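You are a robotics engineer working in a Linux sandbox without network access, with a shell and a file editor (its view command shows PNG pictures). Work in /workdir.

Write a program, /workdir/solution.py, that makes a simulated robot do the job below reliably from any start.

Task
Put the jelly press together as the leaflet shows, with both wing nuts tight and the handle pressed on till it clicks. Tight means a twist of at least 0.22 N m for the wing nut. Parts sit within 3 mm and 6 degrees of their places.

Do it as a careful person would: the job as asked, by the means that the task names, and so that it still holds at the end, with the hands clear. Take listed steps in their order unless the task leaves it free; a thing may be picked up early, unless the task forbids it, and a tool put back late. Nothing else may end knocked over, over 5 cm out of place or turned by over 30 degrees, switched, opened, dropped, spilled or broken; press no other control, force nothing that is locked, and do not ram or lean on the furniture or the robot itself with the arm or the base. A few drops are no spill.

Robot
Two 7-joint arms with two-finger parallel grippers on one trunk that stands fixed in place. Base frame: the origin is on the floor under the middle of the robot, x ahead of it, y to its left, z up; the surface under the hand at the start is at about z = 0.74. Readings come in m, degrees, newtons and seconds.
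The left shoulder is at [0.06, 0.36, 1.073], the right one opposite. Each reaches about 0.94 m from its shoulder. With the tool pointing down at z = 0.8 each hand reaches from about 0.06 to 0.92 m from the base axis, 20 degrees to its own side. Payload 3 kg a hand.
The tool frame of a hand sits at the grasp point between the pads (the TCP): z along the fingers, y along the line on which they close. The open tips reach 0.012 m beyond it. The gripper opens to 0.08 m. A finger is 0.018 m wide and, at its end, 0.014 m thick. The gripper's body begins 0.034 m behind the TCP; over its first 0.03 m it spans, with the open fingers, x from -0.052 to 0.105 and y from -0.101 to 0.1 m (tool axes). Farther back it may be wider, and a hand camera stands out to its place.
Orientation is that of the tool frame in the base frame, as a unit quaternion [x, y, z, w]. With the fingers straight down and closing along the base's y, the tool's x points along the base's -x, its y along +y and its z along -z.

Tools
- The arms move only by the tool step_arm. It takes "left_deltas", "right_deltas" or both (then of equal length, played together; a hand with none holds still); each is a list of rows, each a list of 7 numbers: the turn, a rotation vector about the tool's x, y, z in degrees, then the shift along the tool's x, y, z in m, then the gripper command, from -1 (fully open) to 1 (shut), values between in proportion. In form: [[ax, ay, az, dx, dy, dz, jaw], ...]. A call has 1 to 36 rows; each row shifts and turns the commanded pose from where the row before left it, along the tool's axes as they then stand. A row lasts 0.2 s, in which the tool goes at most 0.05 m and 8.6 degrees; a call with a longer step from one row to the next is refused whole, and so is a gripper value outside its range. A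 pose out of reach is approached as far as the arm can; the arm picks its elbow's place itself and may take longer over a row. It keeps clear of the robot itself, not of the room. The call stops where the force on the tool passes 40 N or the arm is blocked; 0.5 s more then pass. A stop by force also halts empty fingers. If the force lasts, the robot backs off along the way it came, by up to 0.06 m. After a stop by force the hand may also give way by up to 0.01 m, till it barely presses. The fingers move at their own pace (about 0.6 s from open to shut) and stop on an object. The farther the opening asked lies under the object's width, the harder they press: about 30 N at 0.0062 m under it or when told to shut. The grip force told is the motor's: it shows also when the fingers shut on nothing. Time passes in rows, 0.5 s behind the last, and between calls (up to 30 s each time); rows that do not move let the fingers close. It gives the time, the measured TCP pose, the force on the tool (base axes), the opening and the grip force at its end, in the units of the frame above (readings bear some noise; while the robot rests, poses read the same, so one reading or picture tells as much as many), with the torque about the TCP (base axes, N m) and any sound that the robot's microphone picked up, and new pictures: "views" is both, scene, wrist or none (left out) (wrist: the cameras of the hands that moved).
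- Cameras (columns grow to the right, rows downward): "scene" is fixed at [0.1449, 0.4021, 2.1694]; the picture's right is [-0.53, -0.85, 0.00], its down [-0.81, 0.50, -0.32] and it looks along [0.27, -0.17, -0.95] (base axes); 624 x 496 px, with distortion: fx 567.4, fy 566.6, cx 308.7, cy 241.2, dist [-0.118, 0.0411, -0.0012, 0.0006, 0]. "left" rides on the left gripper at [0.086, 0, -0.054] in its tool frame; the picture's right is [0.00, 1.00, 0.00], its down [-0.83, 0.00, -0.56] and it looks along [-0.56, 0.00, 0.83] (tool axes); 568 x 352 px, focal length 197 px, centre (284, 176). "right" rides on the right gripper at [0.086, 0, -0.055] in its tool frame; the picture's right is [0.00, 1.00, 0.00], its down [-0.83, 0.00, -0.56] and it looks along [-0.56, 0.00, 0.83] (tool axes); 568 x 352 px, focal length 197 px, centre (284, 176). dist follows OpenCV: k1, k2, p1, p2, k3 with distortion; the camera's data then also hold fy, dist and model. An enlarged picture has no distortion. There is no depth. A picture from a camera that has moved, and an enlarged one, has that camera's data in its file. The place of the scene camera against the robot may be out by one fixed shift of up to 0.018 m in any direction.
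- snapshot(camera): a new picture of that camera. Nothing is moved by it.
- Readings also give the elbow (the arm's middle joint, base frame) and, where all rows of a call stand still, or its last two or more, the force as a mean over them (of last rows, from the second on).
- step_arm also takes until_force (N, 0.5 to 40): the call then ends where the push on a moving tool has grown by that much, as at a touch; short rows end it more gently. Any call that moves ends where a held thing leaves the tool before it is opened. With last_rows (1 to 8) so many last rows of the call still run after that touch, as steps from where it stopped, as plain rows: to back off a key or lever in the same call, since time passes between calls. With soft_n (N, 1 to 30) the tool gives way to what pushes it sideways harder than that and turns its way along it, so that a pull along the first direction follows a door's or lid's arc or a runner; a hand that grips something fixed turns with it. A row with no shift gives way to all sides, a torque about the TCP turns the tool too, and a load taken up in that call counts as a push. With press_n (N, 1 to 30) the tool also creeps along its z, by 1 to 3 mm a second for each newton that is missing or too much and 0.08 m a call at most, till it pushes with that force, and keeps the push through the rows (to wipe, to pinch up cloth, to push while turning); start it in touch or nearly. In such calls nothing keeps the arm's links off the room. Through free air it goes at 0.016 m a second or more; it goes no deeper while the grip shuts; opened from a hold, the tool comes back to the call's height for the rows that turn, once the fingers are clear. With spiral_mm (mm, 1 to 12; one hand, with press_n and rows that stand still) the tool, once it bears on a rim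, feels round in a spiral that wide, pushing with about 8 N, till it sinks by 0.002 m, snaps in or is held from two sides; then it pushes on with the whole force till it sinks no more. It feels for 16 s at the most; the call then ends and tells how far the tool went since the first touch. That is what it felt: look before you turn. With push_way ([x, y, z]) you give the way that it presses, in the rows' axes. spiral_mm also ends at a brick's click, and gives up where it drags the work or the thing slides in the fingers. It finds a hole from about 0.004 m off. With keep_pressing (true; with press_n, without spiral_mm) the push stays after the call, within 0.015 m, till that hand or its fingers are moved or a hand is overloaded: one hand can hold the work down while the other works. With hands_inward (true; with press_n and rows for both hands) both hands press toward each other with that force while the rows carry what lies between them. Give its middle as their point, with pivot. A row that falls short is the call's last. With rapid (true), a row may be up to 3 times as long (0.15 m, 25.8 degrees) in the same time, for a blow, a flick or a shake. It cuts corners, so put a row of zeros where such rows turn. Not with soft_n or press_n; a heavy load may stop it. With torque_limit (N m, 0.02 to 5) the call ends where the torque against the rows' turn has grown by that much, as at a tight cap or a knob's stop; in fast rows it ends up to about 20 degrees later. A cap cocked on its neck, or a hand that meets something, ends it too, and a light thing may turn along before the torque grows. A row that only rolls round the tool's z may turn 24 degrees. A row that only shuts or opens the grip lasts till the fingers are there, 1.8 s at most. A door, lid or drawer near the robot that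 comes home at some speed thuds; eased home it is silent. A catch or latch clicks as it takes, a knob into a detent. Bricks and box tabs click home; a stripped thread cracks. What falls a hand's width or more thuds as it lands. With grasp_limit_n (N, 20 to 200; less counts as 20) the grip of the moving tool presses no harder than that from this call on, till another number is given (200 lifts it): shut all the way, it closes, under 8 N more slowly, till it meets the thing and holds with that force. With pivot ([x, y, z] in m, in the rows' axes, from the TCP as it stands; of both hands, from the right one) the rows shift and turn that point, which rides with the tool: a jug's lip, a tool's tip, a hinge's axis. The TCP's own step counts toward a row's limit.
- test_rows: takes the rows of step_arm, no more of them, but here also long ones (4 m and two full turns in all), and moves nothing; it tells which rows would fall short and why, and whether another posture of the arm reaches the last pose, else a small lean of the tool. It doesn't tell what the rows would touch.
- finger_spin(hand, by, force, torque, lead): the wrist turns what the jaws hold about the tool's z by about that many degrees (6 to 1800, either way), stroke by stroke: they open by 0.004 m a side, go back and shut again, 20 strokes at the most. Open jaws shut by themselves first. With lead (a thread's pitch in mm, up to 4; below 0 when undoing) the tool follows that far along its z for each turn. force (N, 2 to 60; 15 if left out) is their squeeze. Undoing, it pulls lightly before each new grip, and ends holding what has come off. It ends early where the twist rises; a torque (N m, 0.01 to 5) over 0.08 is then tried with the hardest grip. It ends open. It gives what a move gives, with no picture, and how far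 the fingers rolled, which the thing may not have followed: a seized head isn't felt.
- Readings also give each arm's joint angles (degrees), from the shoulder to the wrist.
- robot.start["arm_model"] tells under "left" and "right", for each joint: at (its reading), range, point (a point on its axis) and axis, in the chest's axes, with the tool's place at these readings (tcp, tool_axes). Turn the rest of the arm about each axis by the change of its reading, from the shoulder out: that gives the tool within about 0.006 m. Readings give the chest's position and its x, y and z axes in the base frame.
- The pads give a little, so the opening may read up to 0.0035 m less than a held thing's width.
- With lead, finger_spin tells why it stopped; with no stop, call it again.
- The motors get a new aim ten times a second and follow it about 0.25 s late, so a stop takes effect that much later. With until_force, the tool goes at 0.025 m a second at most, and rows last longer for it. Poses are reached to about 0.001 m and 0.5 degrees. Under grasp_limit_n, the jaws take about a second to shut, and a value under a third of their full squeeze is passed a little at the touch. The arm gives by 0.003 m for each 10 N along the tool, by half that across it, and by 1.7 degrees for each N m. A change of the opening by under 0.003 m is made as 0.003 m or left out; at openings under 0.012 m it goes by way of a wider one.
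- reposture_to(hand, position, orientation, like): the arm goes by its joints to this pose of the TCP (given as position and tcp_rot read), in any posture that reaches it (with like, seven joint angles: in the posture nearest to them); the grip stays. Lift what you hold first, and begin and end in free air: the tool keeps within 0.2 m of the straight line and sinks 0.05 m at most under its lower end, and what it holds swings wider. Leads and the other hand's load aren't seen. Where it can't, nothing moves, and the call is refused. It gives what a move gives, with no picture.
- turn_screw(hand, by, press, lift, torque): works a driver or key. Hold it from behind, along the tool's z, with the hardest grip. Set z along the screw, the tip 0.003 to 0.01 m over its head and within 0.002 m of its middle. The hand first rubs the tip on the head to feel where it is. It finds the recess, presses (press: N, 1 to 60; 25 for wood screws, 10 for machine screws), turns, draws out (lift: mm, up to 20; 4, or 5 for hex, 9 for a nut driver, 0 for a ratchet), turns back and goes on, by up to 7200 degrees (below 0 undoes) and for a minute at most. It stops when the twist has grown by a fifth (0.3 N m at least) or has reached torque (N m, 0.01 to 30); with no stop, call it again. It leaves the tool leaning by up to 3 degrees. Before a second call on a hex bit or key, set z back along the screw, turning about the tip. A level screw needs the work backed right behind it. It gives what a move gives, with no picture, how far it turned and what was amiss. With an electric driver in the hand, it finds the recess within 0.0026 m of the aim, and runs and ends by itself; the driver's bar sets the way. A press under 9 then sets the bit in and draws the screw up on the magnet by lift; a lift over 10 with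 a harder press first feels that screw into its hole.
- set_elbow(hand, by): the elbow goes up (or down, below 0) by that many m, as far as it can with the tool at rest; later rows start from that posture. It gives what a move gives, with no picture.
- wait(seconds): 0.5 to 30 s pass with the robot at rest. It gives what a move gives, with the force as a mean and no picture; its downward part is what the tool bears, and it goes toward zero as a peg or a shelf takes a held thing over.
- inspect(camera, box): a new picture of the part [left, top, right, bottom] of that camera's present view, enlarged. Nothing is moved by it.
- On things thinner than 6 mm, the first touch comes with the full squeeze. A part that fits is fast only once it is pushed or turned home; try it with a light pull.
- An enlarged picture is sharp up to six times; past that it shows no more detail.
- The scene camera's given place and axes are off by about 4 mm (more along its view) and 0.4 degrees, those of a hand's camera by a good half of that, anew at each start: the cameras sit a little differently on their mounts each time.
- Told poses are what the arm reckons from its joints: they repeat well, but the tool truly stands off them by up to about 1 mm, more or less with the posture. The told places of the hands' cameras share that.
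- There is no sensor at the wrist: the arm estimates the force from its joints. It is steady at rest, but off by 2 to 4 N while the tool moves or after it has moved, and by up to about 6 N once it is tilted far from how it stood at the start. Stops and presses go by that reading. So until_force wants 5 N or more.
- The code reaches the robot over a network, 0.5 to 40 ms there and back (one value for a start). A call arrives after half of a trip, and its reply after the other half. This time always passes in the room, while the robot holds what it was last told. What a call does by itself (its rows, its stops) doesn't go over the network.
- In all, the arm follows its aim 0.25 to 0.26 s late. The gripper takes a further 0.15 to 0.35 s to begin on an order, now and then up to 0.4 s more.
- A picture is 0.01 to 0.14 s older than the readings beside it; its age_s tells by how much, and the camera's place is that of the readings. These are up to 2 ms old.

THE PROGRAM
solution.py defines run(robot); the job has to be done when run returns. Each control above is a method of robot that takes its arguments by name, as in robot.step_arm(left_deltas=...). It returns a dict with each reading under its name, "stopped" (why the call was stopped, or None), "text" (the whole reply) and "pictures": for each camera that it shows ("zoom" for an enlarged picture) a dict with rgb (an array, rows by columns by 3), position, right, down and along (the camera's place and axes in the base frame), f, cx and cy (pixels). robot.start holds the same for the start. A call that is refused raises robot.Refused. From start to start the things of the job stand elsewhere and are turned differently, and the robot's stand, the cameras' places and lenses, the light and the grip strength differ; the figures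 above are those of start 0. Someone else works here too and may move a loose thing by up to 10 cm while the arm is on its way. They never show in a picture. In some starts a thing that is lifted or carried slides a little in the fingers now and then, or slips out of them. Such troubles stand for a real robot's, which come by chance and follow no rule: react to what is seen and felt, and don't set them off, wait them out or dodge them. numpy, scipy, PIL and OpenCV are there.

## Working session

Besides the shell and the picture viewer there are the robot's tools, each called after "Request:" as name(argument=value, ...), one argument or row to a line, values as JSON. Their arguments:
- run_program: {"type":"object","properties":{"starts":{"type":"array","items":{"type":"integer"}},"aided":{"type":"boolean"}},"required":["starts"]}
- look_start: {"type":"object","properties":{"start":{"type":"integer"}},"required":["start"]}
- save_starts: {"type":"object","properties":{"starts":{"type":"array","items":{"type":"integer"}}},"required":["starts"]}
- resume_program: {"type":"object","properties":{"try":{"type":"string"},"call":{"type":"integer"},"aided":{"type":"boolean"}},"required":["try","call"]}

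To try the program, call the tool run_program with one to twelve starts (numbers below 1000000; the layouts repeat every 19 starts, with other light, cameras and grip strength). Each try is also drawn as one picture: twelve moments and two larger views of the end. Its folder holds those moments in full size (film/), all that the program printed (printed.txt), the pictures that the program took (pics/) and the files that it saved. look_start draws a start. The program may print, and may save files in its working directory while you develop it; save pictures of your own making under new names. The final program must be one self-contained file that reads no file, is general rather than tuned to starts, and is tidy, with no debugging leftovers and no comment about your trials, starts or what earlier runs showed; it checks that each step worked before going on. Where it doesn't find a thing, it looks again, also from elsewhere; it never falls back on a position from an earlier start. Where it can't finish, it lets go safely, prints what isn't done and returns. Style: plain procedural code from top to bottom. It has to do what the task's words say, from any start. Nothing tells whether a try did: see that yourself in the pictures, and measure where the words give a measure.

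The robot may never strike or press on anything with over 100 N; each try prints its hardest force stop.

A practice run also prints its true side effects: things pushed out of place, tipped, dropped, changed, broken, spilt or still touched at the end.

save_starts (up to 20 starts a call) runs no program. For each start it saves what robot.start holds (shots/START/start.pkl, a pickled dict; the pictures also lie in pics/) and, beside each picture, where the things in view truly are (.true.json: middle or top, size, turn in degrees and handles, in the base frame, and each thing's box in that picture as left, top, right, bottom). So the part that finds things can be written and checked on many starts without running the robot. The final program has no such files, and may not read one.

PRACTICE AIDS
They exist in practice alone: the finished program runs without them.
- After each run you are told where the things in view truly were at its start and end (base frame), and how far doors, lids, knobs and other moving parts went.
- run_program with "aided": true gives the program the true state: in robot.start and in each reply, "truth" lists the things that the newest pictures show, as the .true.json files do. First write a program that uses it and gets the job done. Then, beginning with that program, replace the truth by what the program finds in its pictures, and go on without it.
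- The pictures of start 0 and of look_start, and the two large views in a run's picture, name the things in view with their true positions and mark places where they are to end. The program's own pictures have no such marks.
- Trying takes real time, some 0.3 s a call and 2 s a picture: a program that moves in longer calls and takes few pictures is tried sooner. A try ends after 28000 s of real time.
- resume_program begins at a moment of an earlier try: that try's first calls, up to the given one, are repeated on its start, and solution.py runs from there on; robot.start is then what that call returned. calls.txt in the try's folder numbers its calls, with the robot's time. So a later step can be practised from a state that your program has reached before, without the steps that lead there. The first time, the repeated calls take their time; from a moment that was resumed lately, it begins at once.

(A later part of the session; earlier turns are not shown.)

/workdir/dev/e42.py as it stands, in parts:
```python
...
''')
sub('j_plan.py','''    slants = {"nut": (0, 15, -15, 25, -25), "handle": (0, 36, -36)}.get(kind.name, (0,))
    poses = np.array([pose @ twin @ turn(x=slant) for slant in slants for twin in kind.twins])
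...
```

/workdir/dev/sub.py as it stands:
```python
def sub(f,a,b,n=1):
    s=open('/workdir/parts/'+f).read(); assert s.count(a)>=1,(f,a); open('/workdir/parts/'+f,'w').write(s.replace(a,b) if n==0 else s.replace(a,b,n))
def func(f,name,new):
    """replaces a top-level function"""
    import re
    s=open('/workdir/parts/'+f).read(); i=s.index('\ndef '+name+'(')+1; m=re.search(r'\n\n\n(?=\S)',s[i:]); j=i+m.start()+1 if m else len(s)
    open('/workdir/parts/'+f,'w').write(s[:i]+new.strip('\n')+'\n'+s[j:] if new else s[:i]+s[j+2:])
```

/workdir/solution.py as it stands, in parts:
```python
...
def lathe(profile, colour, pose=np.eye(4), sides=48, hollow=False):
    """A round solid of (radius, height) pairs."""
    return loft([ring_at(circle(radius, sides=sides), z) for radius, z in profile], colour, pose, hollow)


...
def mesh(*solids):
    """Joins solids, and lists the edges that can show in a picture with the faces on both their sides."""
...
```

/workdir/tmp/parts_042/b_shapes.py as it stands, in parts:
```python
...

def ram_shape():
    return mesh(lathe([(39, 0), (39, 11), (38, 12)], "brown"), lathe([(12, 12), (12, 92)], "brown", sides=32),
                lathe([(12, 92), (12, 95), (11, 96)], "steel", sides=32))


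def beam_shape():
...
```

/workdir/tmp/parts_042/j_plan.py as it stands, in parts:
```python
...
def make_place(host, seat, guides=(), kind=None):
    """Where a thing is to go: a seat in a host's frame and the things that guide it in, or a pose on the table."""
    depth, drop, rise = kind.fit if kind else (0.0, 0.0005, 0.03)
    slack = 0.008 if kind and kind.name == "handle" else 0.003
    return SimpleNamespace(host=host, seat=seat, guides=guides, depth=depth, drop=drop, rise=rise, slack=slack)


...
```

```bash
cd /workdir; cat parts/k_work.py parts/l_steps.py
```

```text
# ---------------------------------------------------------------- taking and putting

TOUCH, TWIST = 8, 0.45  # the force (N) that ends a gentle move, and the twist (N m) that ends the turning of a nut
WING_TIPS, FORK = 0.054, 0.026  # openings that clear a nut's wings, and that clear only its hub
PRIED = 8  # the force (N) with which the wings pry at that fork under a twist of 0.3 N m or more
PITCH, TIGHT = 0.00125, 0.22  # of the thread (m), and the twist (N m) that a nut has to bear
FASTENERS = "nut", "handle"


def nearest_twin(kind, pose, like):
    return min(pose @ kind.twins, key=lambda twin: apart(twin, like)[1])


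def take(job, carry):
    """Picks a thing up. Gives False if it has moved so far that the carry needs a new plan."""
    arm, thing, grasp = carry.arm, carry.thing, carry.grasp
    set_jaws(job, arm, grasp.opening)
    if grasp.blind and carry.place.host:
        travel(job, arm, shift(z=0.05) @ pose_of(carry.place) @ carry.twin @ grasp.pose)
        if not sight_place(job, carry.place, look(job, arm), 0.004):
            raise Setback(f"the seat of the {thing.kind.name} is hidden")
    travel(job, arm, shift(z=0.07) @ carry.start)
    look_at(job, arm, thing)
    pose = nearest_twin(thing.kind, thing.pose, carry.start @ inverse(grasp.pose))
    goal = pose @ grasp.pose
    distance, angle = apart(goal, carry.start)
    if distance > 0.015 or angle > 15:
        return False
    if headroom(height_maps(job, thing)[0], apply(goal, bulk(arm))) < -0.003:
        job.failures.append(job.goal)
        return False
    nudge = pose[:3, :3] @ grasp.nudge
    go_to(job, arm, shift(z=0.035) @ shift(*-0.003 * nudge) @ goal, 0.005, until_force=TOUCH)
    for _ in range(2):
        if slide_to(job, arm, shift(*-0.003 * nudge) @ goal, 0.005, until_force=TOUCH):
            rise(job, arm, 0.0005)
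        if tool_pose(job, arm)[2, 3] < goal[2, 3] - 0.003 * nudge[2] + 0.0035:
            break
    else:
        raise Setback(f"the fingers don't get down to the {thing.kind.name}")
    view = look(job, arm, corners_of([thing]))
    seen, support = fit([view], thing.shape, pose, cover_of(job, [thing]), [0.001, 0.001, 0.001, 1, 1, 1], 0.0015)
    say("  between", support, delta(pose, seen))  #DEV
    sketch(job, [view], "between_" + thing.kind.name)  #DEV
    if support < 0.5:
        raise Setback(f"the {thing.kind.name} isn't between the fingers")
    if nudge.any():
        go_to(job, arm, shift(*0.002 * nudge) @ goal, 0.003)
    set_jaws(job, arm, 0, 20 if thing.kind.name == "nut" and not grasp.final else 200)  # a hard pinch can shoot a nut away
    say("gripped", thing.kind.name, grasp.width * 1000, opening(job, arm) * 1000, delta(goal, tool_pose(job, arm)))  #DEV
    if not max(0.001, grasp.width - grasp.give) < opening(job, arm) < grasp.width + 0.006:
        set_jaws(job, arm, grasp.opening)
        raise Setback(f"the fingers missed the {thing.kind.name}")
    grip = inverse(grasp.pose) if nudge.any() else inverse(tool_pose(job, arm)) @ pose
    arm.load, arm.grasp, arm.grip = thing, copy.copy(grasp), shift(y=-apply(grip, grasp.point)[1]) @ grip
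    thing.origin, host, thing.host = thing.pose, thing.host, None
    if slide_to(job, arm, shift(z=0.02) @ tool_pose(job, arm), 0.005, until_force=20):
        arm.load = None
        thing.pose, thing.host = thing.origin, host
        set_jaws(job, arm, grasp.opening)
        raise Setback(f"the {thing.kind.name} doesn't come along")
    return True


def sight_load(job, arm, view, error):
    """Finds how the held thing sits in the fingers, also where it has slid or swung in them. Tells whether it shows."""
    thing, tool, cover = arm.load, tool_pose(job, arm), cover_of(job, [arm.load])
    spread = [0.003, 0.0007, 0.002, 2, 5, 1.5]
    pose, support = fit([view], thing.shape, thing.pose, cover, spread, error, tool)
    say("  load", support, delta(tool, pose @ inverse(arm.grip)))  #DEV
    slides = [shift(x, 0, z) for x in (-0.003, 0, 0.003) for z in (0, 0.003, 0.006) if support < 0.85]
    slides += [shift(z=z) @ turn(y=swing) for z in (0, 0.005, 0.01) for swing in (0, -8, 8, -18, 18, -30, 30) if support < 0.7]
    for moved in slides:
        other = fit([view], thing.shape, tool @ moved @ arm.grip, cover, spread, 0.002, tool)
        if other[1] > support + 0.04:
            pose, support = other
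            say("  load again", support, delta(tool, pose @ inverse(arm.grip)))  #DEV
    if support > 0.4:
        thing.pose, arm.grip = pose, inverse(tool) @ pose
    return support > 0.4


def sight_place(job, place, view, error):
    """Finds exactly where a seat is, from the things round it. Tells whether they are in sight."""
    guides = [thing for thing in group(job, place.host) if thing.kind.name in place.guides]
    shape, cover = joined(guides), cover_of(job, guides)
    if len(edge_points(view, shape, place.host.pose, cover)[0]) < 40:
        return False
    pose, support = None, 0.0
    for reach in (error, 0.001, 0.008):
        other = fit([view], shape, place.host.pose, cover, [0.006, 0.006, 0.0007, 0.1, 0.1, 2], reach, shift(*pose_of(place)[:3, 3]))
        say("  place", other[1], delta(pose_of(place), other[0] @ place.seat))  #DEV
        if other[1] > support + 0.04:
            pose, support = other
        if support > SHARP:
            break
    if support < 0.4:
        raise Setback(f"the {place.host.kind.name} isn't where it was")
    note(job, place.host, pose)
    return True


def find_pivot(job, arm, place):
    """Finds how far the fingers sit off the axis round which the hand rolls, from two looks at a seat half a turn apart."""
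    axes, spots = [], []
    for angle in (60, -120):
        roll(job, arm, angle - wrist_angle(job, arm))
        if not sight_place(job, place, look(job, arm, pose_of(place)[None, :3, 3], 0.05), 0.004):
            return
        axes.append(tool_pose(job, arm)[:2, :2])
        spots.append(pose_of(place)[:2, 3])
    offset = np.linalg.solve(axes[0] - axes[1], spots[0] - spots[1])
    say("  pivot", -offset * 1000)  #DEV
    if np.linalg.norm(offset) < 0.004:
        arm.pivot, arm.aim = np.append(-offset, 0), None


def tool_goal(carry, height=0.0):
    """Where the tool has to be for the held thing to be some way over its place."""
    return shift(z=height) @ pose_of(carry.place) @ carry.twin @ inverse(carry.arm.grip)


def height_over(job, carry):
    return tool_pose(job, carry.arm)[2, 3] - tool_goal(carry)[2, 3]


def take_aim(job, carry, error):
    """Looks at the held thing and at its place. Gives False if it has shifted so far that the carry needs a new plan."""
    arm, thing, place = carry.arm, carry.thing, carry.place
    view = look(job, arm, np.vstack([corners_of([thing]), apply(pose_of(place), thing.shape.points)]))
    if not sight_load(job, arm, view, error) and place.host:
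        raise Setback(f"the {thing.kind.name} doesn't show in the fingers")
    if place.host and not sight_place(job, place, view, error) and height_over(job, carry) < place.rise + 0.005:
        if not sight_place(job, place, look(job, arm), error) and not arm.grasp.blind:
            raise Setback(f"the seat of the {thing.kind.name} is hidden")
    sketch(job, [view], "aim_" + thing.kind.name)  #DEV
    distance, angle = apart(inverse(arm.grip), carry.grasp.pose)
    return distance < 0.006 and angle < 8


def catch_thread(job, carry):
    """Turns a nut that bears on its stud, and tries with a light pull whether the thread has taken it."""
    arm = carry.arm
    go_to(job, arm, tool_goal(carry, height_over(job, carry) - 0.0015))
    for _ in range(3):
        roll(job, arm, 80, torque_limit=0.6)
        go_to(job, arm, (tool_pose(job, arm) if arm.aim is None else arm.aim) @ shift(z=0.0003))
    here = tool_pose(job, arm)
    slide_to(job, arm, shift(z=0.007) @ here, 0.001, until_force=7)
    lifted = tool_pose(job, arm)[2, 3] - here[2, 3]
    say("  pull", lifted * 1000, job.now[arm.side + "_contact_force"], height_over(job, carry) * 1000)  #DEV
    return lifted < 0.003


def put(job, carry):
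    """Brings the held thing to its place, lowers it in and lets go. Gives False if the carry needs a new plan."""
    arm, thing, place = carry.arm, carry.thing, carry.place
    screwed = place.host and thing.kind.name == "nut"
    travel(job, arm, tool_goal(carry, place.rise), down=False)
    if not take_aim(job, carry, 0.005):
        return False
    go_to(job, arm, tool_goal(carry, max(place.rise, height_over(job, carry))))
    go_to(job, arm, tool_goal(carry, place.rise), 0.02)
    if screwed and not arm.pivot.any():
        find_pivot(job, arm, place)
    for aside in ((0, 0), (0, 0), (1, 0), (-1, 0), (0, 1), (0, -1)):
        if screwed:
            roll(job, arm, -120 - wrist_angle(job, arm))
            carry.twin = turn(z=heading((inverse(pose_of(place)) @ thing.pose)[:, 0]))
        if place.host and not take_aim(job, carry, 0.002):
            return False
        offset = shift(*np.array(aside) * 0.0012)
        go_to(job, arm, offset @ tool_goal(carry, place.depth + 0.005), 0.01)
        say("  above", delta(tool_goal(carry, place.depth + 0.005), tool_pose(job, arm)))  #DEV
        touched = slide_to(job, arm, offset @ tool_goal(carry, place.drop or -0.002), 0.002, until_force=TOUCH)
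        say("  down", delta(tool_goal(carry), tool_pose(job, arm)), job.now[arm.side + "_contact_force"])  #DEV
        if catch_thread(job, carry) if screwed else not place.host or height_over(job, carry) < place.drop + place.slack:
            break
        rise(job, arm, place.rise - height_over(job, carry), 0.01)
    else:
        raise Setback(f"the {thing.kind.name} doesn't go in")
    arm.load, thing.rests = None, []
    if screwed:
        settle(job, thing, place)
    if not place.host:
        thing.pose = pose_of(place)
        if touched:
            rise(job, arm, 0.001)
    set_jaws(job, arm, arm.grasp.opening)
    rise(job, arm, 0.06)
    return True


def settle(job, thing, place):
    """Notes a thing as fitted. A nut or the handle keeps the height and the turn at which it is."""
    seen = inverse(pose_of(place)) @ thing.pose
    thing.host, thing.seat = place.host, place.seat
    if thing.kind.name in FASTENERS:
        thing.seat = place.seat @ shift(z=max(0, seen[2, 3])) @ turn(z=heading(seen[:, 0]))
    note(job, place.host, place.host.pose)


def sight_seat(job, arm, thing, place, guess):
    """Looks at a thing in its seat. Gives its pose in the seat's frame."""
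    thing.pose, guess = guess, inverse(place.host.pose) @ guess
    view = look(job, arm, corners_of([thing]), 0.03)
    sight_place(job, place, view, 0.002)
    guess, cover, spread = place.host.pose @ guess, cover_of(job, [thing]), [0.002, 0.002, 0.003, 3, 3, 5]
    thing.pose, support = fit([view], thing.shape, guess, cover, spread, 0.0008)
    others = [guess]
    if thing.kind.name == "nut" and support < SHARP:
        others += [pose_of(place) @ shift(z=z) @ turn(z=yaw) for z in (0, 0.005) for yaw in range(0, 180, 20)]
    for pose in others:
        other = fit([view], thing.shape, pose, cover, spread, 0.003)
        if other[1] > support + 0.06:
            thing.pose, support = other
    say("  seated", support, delta(nearest_twin(thing.kind, pose_of(place), guess), thing.pose))  #DEV
    sketch(job, [view], "seated_" + thing.kind.name)  #DEV
    if support < 0.5:
        thing.host, thing.found, thing.fell = None, False, thing.pose
        raise Setback(f"the {thing.kind.name} doesn't show in its seat")
    return inverse(pose_of(place)) @ thing.pose


def check_seat(job, carry):
    """Notes a thing as fitted if it shows in its seat. If not, it stays loose where it is."""
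    thing, place = carry.thing, carry.place
    seen = sight_seat(job, carry.arm, thing, place, pose_of(place) @ carry.twin)
    twist = 0 if len(thing.kind.twins) > 8 else apart(nearest_twin(thing.kind, seen, np.eye(4)), np.eye(4))[1]
    if np.linalg.norm(seen[:2, 3]) > 0.0025 or seen[2, 3] > place.slack or tilt(seen) > 5 or twist > 8:
        raise Setback(f"the {thing.kind.name} doesn't sit right")
    settle(job, thing, place)


# ---------------------------------------------------------------- making fast

def straight_over(job, arm, place, height):
    """The pose of a tool that points down from some height over a place, turned as it now is."""
    return shift(*apply(pose_of(place), [0, 0, height])) @ turn(z=heading(tool_pose(job, arm)[:, 0]) + 180) @ DOWN


def hover(job, place, width):
    """Brings an open hand over a place, unless one is there. Gives that arm."""
    point = apply(pose_of(place), [0, 0, 0.075])
    arm = min(job.arms, key=lambda arm: np.linalg.norm(tool_pose(job, arm)[:3, 3] - point))
    if np.linalg.norm(tool_pose(job, arm)[:3, 3] - point) > 0.06:
        arm = min(job.arms, key=lambda arm: np.linalg.norm(arm.shoulder - point))
        travel(job, arm, shift(*point) @ turn(z=heading(point - arm.shoulder)) @ DOWN)
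    set_jaws(job, arm, width)
    return arm


def wind_back(job, arm, wings):
    """Rolls the hand back till its fingers stand on both sides of a nut's wings. Gives the stroke that it then has."""
    across = heading((inverse(tool_pose(job, arm)) @ wings)[:, 0]) + wrist_angle(job, arm)
    first = (across + 155) % 180 - 155
    roll(job, arm, first - wrist_angle(job, arm))
    return min(130 - first, 225)


def turn_down(job, arm, stroke, near):
    """Turns a nut by a stroke of the fork, in small bits if it is near the beam. Tells whether it came to a halt."""
    while stroke > 5:
        before = tool_pose(job, arm)
        stop = roll(job, arm, min(stroke, 45 if near else stroke), 5 if near else 8.5, torque_limit=TWIST if near else 0.7)
        if stop or grip_force(job, arm) > PRIED / 2:
            pried = 0
            for _ in range(9):
                roll(job, arm, 2.5)
                pried = pried + 1 if grip_force(job, arm) > PRIED else 0
                if pried >= (3 if abs(upright_torque(job, arm)) > 0.6 else 5):
                    return True
        stroke -= max(5, (heading((inverse(before) @ tool_pose(job, arm))[:, 0]) + 10) % 360 - 10)
    return False


def tighten(job, nut, place):
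    """Runs a nut down with the fingers as a fork against its wings, half a turn at a time, till it is tight."""
    arm = hover(job, place, WING_TIPS)
    if not arm.pivot.any():
        find_pivot(job, arm, place)
    height = sight_seat(job, arm, nut, place, nut.pose)[2, 3]
    stroke = wind_back(job, arm, nut.pose)
    go_to(job, arm, straight_over(job, arm, place, 0.053))
    go_to(job, arm, straight_over(job, arm, place, 0.023), 0.005, until_force=TOUCH)
    margin = 0.16  # a twist that reads near the mark is tried again
    while True:
        set_jaws(job, arm, FORK, 20)
        halted = turn_down(job, arm, stroke, height < 0.0018)
        height -= PITCH * max(0, stroke - 45) / 360
        wings, loaded = tool_pose(job, arm) @ turn(z=-45) @ DOWN, upright_torque(job, arm)
        set_jaws(job, arm, WING_TIPS)
        tight = halted and loaded - upright_torque(job, arm) > TIGHT + margin
        say("  stroke", halted, loaded - upright_torque(job, arm), height * 1000)  #DEV
        if tight or height < -0.002:
            break
        if halted:
            height, margin = min(height, 0.001), margin / 2
        stroke = wind_back(job, arm, wings)
    rise(job, arm, 0.04)
    height = sight_seat(job, arm, nut, place, frame(pose_of(place)[:3, 3], wings[:3, :3]))[2, 3]
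    settle(job, nut, place)
    if not tight or height > 0.0015:
        raise Setback("the nut isn't tight")


def press_home(job, handle, place):
    """Presses the handle down with the shut fingers till it clicks."""
    arm = hover(job, place, 0.05)
    sight_seat(job, arm, handle, place, handle.pose)
    go_to(job, arm, straight_over(job, arm, place, 0.06))
    set_jaws(job, arm, 0)
    for force in (24, 30, 36):
        slide_to(job, arm, straight_over(job, arm, place, 0.01), 0.002, until_force=force)
        say("  press", force, delta(straight_over(job, arm, place, 0.04), tool_pose(job, arm)), str(job.sounds))  #DEV
        go_to(job, arm, straight_over(job, arm, place, 0.05), 0.01)
        clicked = any("snap" in sound or "click" in sound for sound in job.sounds)
        if clicked:
            break
    rise(job, arm, 0.03)
    set_jaws(job, arm, 0.05)
    if sight_seat(job, arm, handle, place, handle.pose)[2, 3] > 0.002 or not clicked:
        raise Setback("the handle hasn't clicked home")


# ---------------------------------------------------------------- the job

def begin(robot):
    job = SimpleNamespace(robot=robot, now=dict(robot.start), things=make_things(), outline=None, sounds=[],
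                          mishaps=(Setback, robot.Refused, ValueError, cv2.error),
                          goal=(None, None), failures=[], arms=[make_arm(robot.start, side) for side in ("left", "right")])
    for arm in job.arms:
        arm.lens = make_view(robot.start["pictures"][arm.side], np.eye(4), np.eye(4), 0.08)
        arm.lens.camera = inverse(tool_pose(job, arm)) @ arm.lens.camera
        arm.lens.eye = arm.lens.camera[:3, 3]
    return job


def leaflet_steps(job):
    """The parts and their places, in the leaflet's order."""
    base, = named(job, "base")
    steps = [("cup", shift(0, -0.118, 0.010), ("base",)), ("pan", shift(z=0.064), ("base",))]
    steps += [("stave", turn(z=angle) @ shift(0.047, 0, 0.080), ("pan",)) for angle in (0, 180, 45, 135, 225, 315, 90, 270)]
    steps += [("hoop", shift(z=0.144), ("stave",)), ("ram", shift(z=0.080), ("stave", "hoop")), ("beam", shift(z=0.198), ("base",))]
    steps += [("nut", shift(x, 0, 0.214), ("base", "beam")) for x in (-0.095, 0.095)] + [("handle", shift(z=0.249), ("beam",))]
    return [(name, make_place(base, seat, guides, named(job, name)[0].kind)) for name, seat, guides in steps]


def recover(job, name):
    """Backs the hands off and looks over the table again."""
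    for arm in job.arms:
        if tool_pose(job, arm)[2, 3] < 1.05:
            slide_to(job, arm, shift(z=0.04) @ tool_pose(job, arm), 0.01)
    survey(job, named(job, "base", name))


def fitted(job, name, place):
    """The part that sits in a place, if there is one. A nut or the handle that is found there isn't pulled at again."""
    for thing in named(job, name):
        if name in FASTENERS and thing.found and is_loose(job, thing):
            seen = inverse(pose_of(place)) @ thing.pose
            if np.linalg.norm(seen[:2, 3]) < 0.005 and abs(seen[2, 3]) < 0.01 and tilt(seen) < 8:
                settle(job, thing, place)
        if thing.host is place.host and np.allclose(thing.seat[:2, 3], place.seat[:2, 3], atol=0.005):
            return thing
    return None


def next_carry(job, name, place):
    held = next((arm.load for arm in job.arms if arm.load), None)
    loose = [held] if held else [thing for thing in named(job, name) if thing.found and thing.host is not place.host][:3]
    if not loose or not place.host.found:
        job.failures += [job.goal] * 2  # a whole survey has failed
        raise Setback(f"the {name if place.host.found else 'base'} isn't in sight")
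    carry = min([plan(job, thing, place) for thing in loose], key=lambda carry: carry.cost)
    if held and (carry.cost == np.inf or held.kind.name != name):
        carry = way_down(job, held)
    elif not held and carry.cost > 4 * CARRY_COST:
        carry = make_room(job, loose[0], place, carry)
    if carry.cost == np.inf:
        raise Setback(f"no hand can bring the {name} to its place")
    say("PLAN", name, carry.cost, carry.arm.side, carry.grasp.width * 1000, carry.grasp.cost, carry.place is place, carry.start)  #DEV
    return carry


def do_step(job, name, place):
    """Brings a part to its place, by as many carries as it takes, and makes it fast. Tells whether that worked."""
    lost = False
    job.sounds, job.failures = [], []
    for _ in range(24):
        try:
            if lost:
                recover(job, name)
            lost = False
            checkpoint(job)  #DEV
            if not fitted(job, name, place):
                carry = next_carry(job, name, place)
                if (carry.arm.load or take(job, carry)) and put(job, carry) and carry.place.host and not carry.thing.host:
                    check_seat(job, carry)
            part = fitted(job, name, place)
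            if part:
                checkpoint(job)  #DEV
                if name == "nut":
                    tighten(job, part, place)
                if name == "handle":
                    press_home(job, part, place)
                return True
        except job.mishaps as setback:
            print(f"Looking again: {setback}.")
            say("SETBACK", str(setback))  #DEV
            lost = True
            job.failures.append(job.goal)  # other ways get their turn
            for arm in job.arms:
                if arm.load:
                    arm.grasp.final = False
            if len(job.failures) >= 12:
                break
    return False


def clear_away(job):
    """Puts down what a hand still holds, and parks both hands."""
    for arm in sorted(job.arms, key=lambda arm: -tool_pose(job, arm)[2, 3]):
        try:
            if arm.load:
                carry = way_down(job, arm.load)
                if carry.cost < np.inf:
                    put(job, carry)
            travel_alone(job, arm, arm.park, True)
        except job.mishaps as setback:
            print(f"While clearing away: {setback}.")


def assemble(job):
    steps = leaflet_steps(job)
    steps = [step for k, step in enumerate(steps) if not fitted(job, *step) or k == getattr(job, "redo", None)]  #DEV
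    while steps and do_step(job, *steps[0]):
        steps.pop(0)
    clear_away(job)
    print("Not done: " + ", ".join(name for name, _ in steps) if steps else "The press is put together.")


def run(robot):
    job = begin(robot)
    try:
        for arm in job.arms:
            rise(job, arm, 1.17 - tool_pose(job, arm)[2, 3])
        survey(job, job.things)
    except job.mishaps as setback:
        print(f"The first look was cut short: {setback}.")
    assemble(job)
```

```bash
cd /workdir; cat parts/g_room.py parts/f_kinds.py; cat dev/sub.py; cat build.py
```

```text
# ---------------------------------------------------------------- keeping clear of things

CELL = 0.002
MAP_CORNER = np.array([-0.1, -1.0])


def box_points(low, high, spacing):
    """Points all over the faces of a box (mm)."""
    lines = [np.linspace(a, b, math.ceil((b - a) / spacing) + 1) for a, b in zip(low, high)]
    points = np.stack(np.meshgrid(*lines), -1).reshape(-1, 3)
    return points[((points == low) | (points == high)).any(1)] * MM


BODY = np.vstack([box_points(low, high, 14) for low, high in (
    ((-23, -102, -62), (23, 102, -34)), ((-33, -102, -105), (33, 102, -62)), ((-53, -14, -85), (-23, 14, -47)),
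    ((75, -13, -78), (111, 13, -45)), ((33, -13, -115), (100, 13, -65)), ((-48, -48, -200), (48, 48, -105)))])
FINGER = np.vstack([box_points((-x, near, back), (x, far, front), 6)
                    for x, near, far, back, front in ((9.5, 0, 14.5, -7, 12), (11, 2, 21, -18, -7), (13, 6, 28, -34, -18))])


def finger_points(opening):
    points = FINGER + [0, opening / 2, 0]
    return np.vstack([points, points * [1, -1, 1]])


def height_maps(job, without=None):
    """How high the table, the things on it and the arms' feet reach, with all of them widened by some mm."""
    heights = np.full((1000, 750), TABLE, np.float32)
    cover = triangles([thing for thing in job.things if thing is not without and thing.pose is not None])
    corners = np.round((cover[..., :2] - MAP_CORNER) / CELL * 16).astype(np.int32)
    tops = cover[..., 2].max(1)
    for k in np.argsort(tops):
        cv2.fillConvexPoly(heights, corners[k], float(tops[k]), cv2.LINE_8, 4)
    for arm in job.arms:
        cv2.circle(heights, ((arm.shoulder[:2] - MAP_CORNER) / CELL).astype(int).tolist(), 45, 1.2, -1)
    maps = {0: heights}
    for before, margin in zip((0, 2, 4, 6, 20, 40), (2, 4, 6, 20, 40, 60)):
        size = margin - before + 1
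        heights = maps[margin] = cv2.dilate(heights, cv2.getStructuringElement(cv2.MORPH_ELLIPSE, (size, size)))
    return maps


def headroom(heights, points):
    """How far the lowest of each row of points is over a height map."""
    cells = np.clip(np.round((points[..., :2] - MAP_CORNER) / CELL).astype(int), 0, np.array(heights.shape[::-1]) - 1)
    return (points[..., 2] - heights[cells[..., 1], cells[..., 0]]).min(-1)


def arm_room(maps, arm, angles):
    """How far the wrist and the forearm are over everything. The forearm bulges toward the other arm."""
    tools, joints, axes = chain(arm, angles)
    along, inward = axes[:, 4], axes[:, 5] * -arm.sign * np.sign(arm.axes[5, 1])
    along = along * np.sign(np.sum(along * (joints[:, 5] - joints[:, 3]), 1, keepdims=True))

    def balls(*places):
        return np.stack([joints[:, 5] - back * along + aside * inward for back, aside in places], 1)

    thick = np.concatenate([balls((0, 0), (0, 0.04), (0, 0.08), (0.18, 0.045), (0.23, 0), (0.28, 0), (0.33, 0)),
                            carried(tools, np.array([[0, 0, -0.2], [0, 0, -0.25]]))], 1)
    return np.minimum(headroom(maps[60], thick) - 0.06, headroom(maps[40], balls((0.06, 0.09), (0.1, 0.085), (0.14, 0.075))) - 0.05)


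def bulk(arm):
    """Points on the hand and on what it holds, in the tool frame."""
    points = [BODY, finger_points(0.04 * (1 - arm.jaw))]
    if arm.load:
        corners = arm.load.kind.shape.points / MM
        points.append(apply(arm.grip, box_points(corners.min(0), corners.max(0), 20)))
    return np.vstack(points)


def raised(pose, points, level):
    """A pose lifted till all its points are over a level."""
    return shift(z=max(0, level - apply(pose, points)[:, 2].min())) @ pose


def route(job, arm, goal):
    """The joint angles of stops on a way through free air, from straight over the hand to straight over a goal."""
    maps, points, here = height_maps(job, arm.load), bulk(arm), tool_pose(job, arm)
    levels = np.arange(0.86, 1.11, 0.03)
    seeds = joint_angles(job, arm), solve(arm, goal[None])[0][0]
    ends = []
    for pose, seed in zip((here, goal), seeds):
        angles, reached = solve(arm, np.array([raised(pose, points, level) for level in levels]), [seed] * len(levels))
        ends.append(angles[reached] if reached.any() else np.array([seed]))
    pairs = sorted(np.ndindex(len(ends[0]), len(ends[1])), key=lambda pair: sum(pair) + max(pair))
    for detour in (False, True):
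        for first, last in pairs:
            stops = [ends[0][first], (ends[0][first] + ends[1][last]) / 2, ends[1][last]]
            if detour:
                middle = raised(chain(arm, stops[1][None])[0][0], points, 1.1)
                out = middle[:2, 3] - arm.shoulder[:2]
                middle[:2, 3] = arm.shoulder[:2] + 0.5 * out / np.linalg.norm(out)
                stops[1] = solve(arm, middle[None], stops[1][None])[0][0]
            path = np.vstack([np.linspace(a, b, 2 + int(np.abs(a - b).max() / 2)) for a, b in zip(stops, stops[1:])])
            swept = carried(chain(arm, path)[0], points)
            if swept[..., 2].min() > 0.85 and min(headroom(maps[20], swept).min(), arm_room(maps, arm, path).min()) > 0.015:
                return stops if detour or np.abs(stops[0] - stops[2])[:6].max() > 45 else stops[::2]
    raise Setback(f"the {arm.side} arm has no free way")


# ---------------------------------------------------------------- the kinds of things, and how to hold them

X, Y, Z = np.eye(3)


def leans(most, least=0):
    return [lean for lean in range(-most, most + 1, 15) if abs(lean) >= least]


def make_grasp(pose, point, width, opening, cost, lying=0, final=True, blind=False, nudge=(0, 0, 0), give=0.005):
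    """A pose of the tool in a thing's frame, with the point between the pads.

    lying: what it costs more unless the thing is upright. final: whether it will do for fitting the thing.
    blind: whether the thing then hides its seat from the camera. give: by how much the width may fall short.
    nudge: a way in which the fingers slide till their edges bear on the thing."""
    return SimpleNamespace(pose=pose, point=point, width=width, opening=opening, cost=cost, lying=lying, final=final,
                           blind=blind, nudge=np.array(nudge), give=give)


def pinches(point, up, closing, width, cover, angles, gap=6, cost=0, **traits):
    """Grasps of a point (mm) from the side called up, leaning by some angles about the line on which the fingers close.

    The fingers' ends pass the point by cover, and stand off by gap a side before they shut."""
    grasps = []
    for lean in angles:
        behind = 12 * math.cos(math.radians(lean)) + 9 * abs(math.sin(math.radians(lean))) - cover
        pose = frame((point + behind * up) * MM, np.c_[np.cross(up, closing), closing, -up]) @ turn(y=lean)
        grasps.append(make_grasp(pose, np.array(point) * MM, width * MM, (width + 2 * gap) * MM, cost + (lean / 40) ** 2, **traits))
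    return grasps


def cup_grasps():
    """By the rim, or by the bottom where it is upside down."""
    return pinches((0, 0, 36), Z, X, 54, 10, leans(90)) + pinches((0, 0, 10), -Z, X, 54, 10, leans(60), cost=2, final=False)


def pan_grasps():
    """By the spout, with the fingers' edges against the wall, which keeps the heavy pan from drooping."""
    grasps = []
    for lean in leans(30):
        out = 73.8 + 9 * math.cos(math.radians(lean)) + 12 * abs(math.sin(math.radians(lean)))
        for way, blind in ((X, True), (-X, False)):
            grasps += pinches((0, -out, 12), Z, way, 26.4, 8, [lean], cost=abs(lean) / 8 + 4 * blind, blind=blind, nudge=Y)
    return grasps


def stave_grasps():
    """By the top. A lying one across its width or its thickness, at a slant so that it can be stood up."""
    grasps = pinches((0, 0, 75), Z, X, 8, 7, leans(90), gap=5) + pinches((0, 0, 75), Z, Y, 29, 7, leans(90), gap=5, cost=0.5)
    for way in (1, -1):
        grasps += pinches((0, 0, 70), X, way * Y, 29, 4, leans(60), cost=2) + pinches((0, 0, 75), Y, way * X, 8, 5, leans(60), cost=2)
        for height, cost in ((30, 3), (7, 5)):
            grasps += pinches((0, 0, height), X, way * Y, 29, 4, leans(30), cost=cost, final=False)
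            grasps += pinches((0, 0, height), Y, way * X, 13.6, 2, leans(30), cost=cost, final=False)
    return grasps


def hoop_grasps():
    """By the wall."""
    return [grasp for way in (X, -X) for grasp in pinches((53.1, 0, 13), Z, way, 3, 3.5, leans(45), gap=4)]


def ram_grasps():
    """By the end of the stem, from the side where it lies."""
    grasps = pinches((0, 0, 88), Z, X, 24, 9, leans(90))
    for way in (X, -X):
        grasps += pinches((0, 0, 78), apply(turn(x=-18), Y), way, 24, 7, leans(45), cost=2, final=False)
    return grasps


def beam_grasps():
    """By the square head or the boss, with both posts in the camera's sight. Other ways only to bring it nearer."""
    grasps = pinches((0, 0, 58), Z, Y, 9, 4, leans(45), cost=2, lying=20, final=False)
    for lean in leans(90):
        grasps += pinches((0, 0, 58), Z, X, 9, 4, [lean], lying=20, final=abs(lean) <= 45)
        if abs(lean) >= 30:
            grasps += pinches((0, 0, 22), Z, X, 28, 5.5, [lean], cost=1, nudge=-Z / 2, final=abs(lean) <= 45)
    grasps += pinches((0, 0, -9), -Z, X, 12.7, 6, leans(90, 45), cost=2, final=False)
    return grasps + [grasp for x in (-28, 28) for way in (Z, -Z)
                     for grasp in pinches((x, 0, 8), Y, way, 16, 8, leans(30), cost=4, final=False)]


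def nut_grasps():
    """By the wing tips from the top. A lying one end to end, or by the wing tips, also where it has rolled or tipped."""
    grasps = pinches((0, 0, 15), Z, X, 41.6, 9, [0])
    for way in (1, -1):
        grasps += pinches((0, 0, 8), Y, way * Z, 16, 6.5, leans(45), gap=9, cost=4, final=False)
        grasps += pinches((0, 5.5, 15), -Z, way * X, 41.6, 5, (25 * way, 50 * way), cost=2, final=False)
        for lie, cover, cost in ((turn(), 7, 1), (turn(z=16), 7, 2), (turn(z=-16), 7, 2), (turn(x=-34), 4, 2)):
            grasps += pinches((0, 0, 15), *apply(lie, [Y, way * X]), 41.6, cover, (-50, -40, -25, 0, 25, 40, 50),
                              cost=cost, final=False)
    return grasps


def handle_grasps():
    """By the hub, with the bar askew so that it doesn't hide the spindle. Other ways to bring it nearer or roll it over."""
    grasps = []
    for angle in (0, -24, 24):
        grasps += pinches((0, 0, 18), Z, apply(turn(z=angle), Y), 28, 10, leans(45), final=angle != 0)
        for way in (Y, -Y):
            grasps += pinches((44, 0, 20), *apply(turn(x=angle), [Z, way]), 12.8, 7, leans(45), gap=8, cost=2, final=False)
    for angle, way in itertools.product((63, -63), (Y, -Y)):
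        grasps += pinches((44, 0, 20), *apply(turn(x=angle), [Z, way]), 12.8, 4, leans(15), gap=4, cost=4, final=False)
    return grasps + pinches((0, 0, 5), -Z, X, 28, 6, leans(90), cost=2, final=False)


def make_kind(name, shape, colour, rests, grasps=(), twins=2, fit=(0, 0, 0), play=(0.0005, 0.1, 0.1), lookalikes=(), upsets=()):
    """rests: how it can lie, and at which turns to look for it. upsets: more of them, for after a fall.

    twins: in how many turns about its z it looks alike.
    fit: how far (mm) over its seat it begins to go in, is let go, and is held for a look.
    play: how far its height and its tilts may be off those of a rest. lookalikes: moves that change its look only a little."""
    return SimpleNamespace(name=name, shape=shape, colour=colour, rests=rests, grasps=grasps, play=play, fit=np.array(fit) * MM,
                           twins=np.array([turn(z=360 * k / twins) for k in range(twins)]), lookalikes=lookalikes,
                           upsets=list(upsets))


def make_kinds():
    level, half, whole = np.eye(4), range(0, 180, 10), range(0, 360, 10)

    def aside(height, angle=90):
        return shift(z=height * MM) @ turn(x=angle)

    kinds = [make_kind("leaflet", leaflet_shape(), "paper", []),
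             make_kind("base", base_shape(), "green", [(level, whole)]),
             make_kind("rack", rack_shape(), "wood", [(level, half)]),
             make_kind("rest", rest_shape(), "wood", [(level, half)]),
             make_kind("cup", cup_shape(), "blue", [(level, [0]), (aside(27), whole)],
                       cup_grasps(), 24, (6, 0, 30), upsets=[(aside(46, 180), [0])]),
             make_kind("pan", pan_shape(), "grey", [(level, whole)], pan_grasps(), 1, (11, 9, 25),
                       lookalikes=[turn(z=angle) for angle in (22.5, *range(45, 360, 45))]),
             make_kind("stave", stave_shape(), "wood", [(shift(z=0.0068) @ turn(y=90), whole), (aside(14.5), whole)],
                       stave_grasps(), 2, (11, 0, 25), upsets=[(shift(z=0.011), half)]),
             make_kind("hoop", hoop_shape(), "black", [(level, range(0, 45, 9))], hoop_grasps(), 8, (20, 12, 35)),
             make_kind("ram", ram_shape(), "brown", [(level, [0]), (aside(37, 108), whole)],
                       ram_grasps(), 24, (84, 0, 100)),
             make_kind("beam", beam_shape(), "green",
                       [(aside(17), whole), (shift(z=0.018), half), (shift(z=0.030), half), (shift(z=0.019) @ turn(y=10), whole)],
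                       beam_grasps(), 2, (26, 0, 40), (0.004, 5, 5)),
             make_kind("nut", nut_shape(), "brass", [(level, half), (aside(9), whole), (aside(14.3, 124), whole)],
                       nut_grasps(), 2, (10, 4, 25), (0.0005, 2, 2), [turn(z=-16), turn(z=16)], [(aside(21.6, 180), half)]),
             make_kind("handle", handle_shape(), "red", [(level, half)], handle_grasps(), 2, (14, 0, 30),
                       upsets=[(aside(14) @ turn(z=7.5), whole), (aside(14) @ turn(z=-7.5), whole), (aside(28, 180), half)])]
    return {kind.name: kind for kind in kinds}
def sub(f,a,b,n=1):
    s=open('/workdir/parts/'+f).read(); assert s.count(a)>=1,(f,a); open('/workdir/parts/'+f,'w').write(s.replace(a,b) if n==0 else s.replace(a,b,n))
def func(f,name,new):
    """replaces a top-level function"""
    import re
    s=open('/workdir/parts/'+f).read(); i=s.index('\ndef '+name+'(')+1; m=re.search(r'\n\n\n(?=\S)',s[i:]); j=i+m.start()+1 if m else len(s)
    open('/workdir/parts/'+f,'w').write(s[:i]+new.strip('\n')+'\n'+s[j:] if new else s[:i]+s[j+2:])
import glob,sys,re
src=''.join(open(f).read() for f in sorted(glob.glob('/workdir/parts/[a-z]_*.py')))
if len(sys.argv)>1 and sys.argv[1]=='final':
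    src=''.join(l for l in src.splitlines(True) if '#DEV' not in l)
else:
    src+=open('/workdir/dev/devpart.py').read()
    for extra in sys.argv[1:]: src+=open(extra).read()
open('/workdir/solution.py','w').write(src); compile(src,'solution.py','exec'); print(len(src.splitlines()),'lines')
```

```bash
cd /workdir; cat > /tmp/ed.py <<'EOF'
import sys
sys.path.insert(0,'dev')
from sub import *
func('b_shapes.py','ram_shape','''
def ram_shape():
    return mesh(lathe([(39.2, 0), (39.2, 11), (38.2, 12)], "brown"), lathe([(12.1, 12), (12.1, 91.3)], "brown", sides=32),
                lathe([(12.1, 91.3), (12.1, 94.3), (11.1, 95.3)], "steel", sides=32))
''')
sub('g_room.py','angles[reached] if reached.any() else np.array([seed])','angles[reached] if reached.any() else angles')
sub('j_plan.py','''slack = 0.008 if kind and kind.name == "handle" else 0.003''','''slack = {"handle": 0.008, "ram": 0.005}.get(kind and kind.name, 0.003)''')
EOF
python /tmp/ed.py; cat dev/t54.py | head -60; sed -n 40,55p parts/b_shapes.py; python build.py final; python dev/names.py; awk 'length>135' solution.py | wc -l
```

```text
exec(open('t53.py').read().split('def test')[0])
seat=[];aim=[]
for r in sorted(glob.glob('/workdir/runs/04[12]_start*')):
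    f=sorted(glob.glob(r+'/s*_seated_ram.jpg'))[-1]; v,job=loadp(r+'/p'+os.path.basename(f)[1:5]+'.pkl'); seat.append((v,job))
    f=sorted(glob.glob(r+'/s*_aim_ram.jpg'))[-1]; v,job=loadp(r+'/p'+os.path.basename(f)[1:5]+'.pkl'); aim.append((v,job))
def d(a,b):
    t=to_twist(inverse(a)@b); return np.r_[t[:3]*1e3,t[3:]]
base=None
def test(**k):
    global base
    S=parts_of(**k)['all']; E=np.zeros((0,3,3)); o=[];o2=[];o3=[]
    for vs,P in data:
        P0=fit(vs,S,P,E,[0.003,0.003,1e-5,0.01,0.01,0.01],0.001)[0]; v=vs[1]
        P0=shift(*P0[:3,3])@turn(z=heading(v.tool[:,0]))
        p,su=fit([v],S,P0,E,[0.003,0.0007,0.002,2,5,1.5],0.002,v.tool); o.append([*d(P0,p)[:5],su])
    for v,job in seat:
        ram,=named(job,'ram'); P0=shift(*ram.pose[:2,3],0.82)@turn(z=heading(v.tool[:,0]))
        p,su=fit([v],S,P0,cover_of(job,[ram]),[0.002,0.002,0.003,3,3,5],0.0008); o2.append([*d(P0,p)[:5],su])
    for v,job in aim:
        ram,=named(job,'ram'); P0=ram.pose@turn(z=heading(v.tool[:,0])-heading(ram.pose[:,0]))
        p,su=fit([v],S,P0,cover_of(job,[ram]),[0.003,0.0007,0.002,2,5,1.5],0.002,v.tool); o3.append([*d(P0,p)[:5],su,tilt(v.tool)])
    o3=np.array(o3); st=o3[:,-1]>175
    print(k,'\n  table',np.median(o,0).round(2),np.std(o,0).round(2),'\n  seat',np.median(o2,0).round(2),'\n  aim straight',np.median(o3[st],0).round(2),'\n  aim lean',np.median(o3[~st],0).round(2),flush=True)
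test()
test(R=39.2,r=12.13,top=95.3,cap=91.3)
test(R=39.2,r=12.13,top=95.3,cap=92)
test(R=39.2,r=12.15,top=95.5,cap=92,ch=0.6)
                block([(4, 14.5, 64), (4, 14.5, 81.2), (1.2, 11.7, 84)], "wood"))


def hoop_shape():
    profile = [(54.6, 0), (54.6, 16), (52.6, 16), (51.6, 15), (51.6, 1), (52.6, 0)]
    return mesh(lathe([(flat / math.cos(math.pi / 8), z) for flat, z in profile], "black", sides=8, hollow=True))


def ram_shape():
    return mesh(lathe([(39.2, 0), (39.2, 11), (38.2, 12)], "brown"), lathe([(12.1, 12), (12.1, 91.3)], "brown", sides=32),
                lathe([(12.1, 91.3), (12.1, 94.3), (11.1, 95.3)], "steel", sides=32))


def beam_shape():
    """Origin on the underside, x along the beam."""
    def outline(inset):
1912 lines
unused {'run'}
0
```

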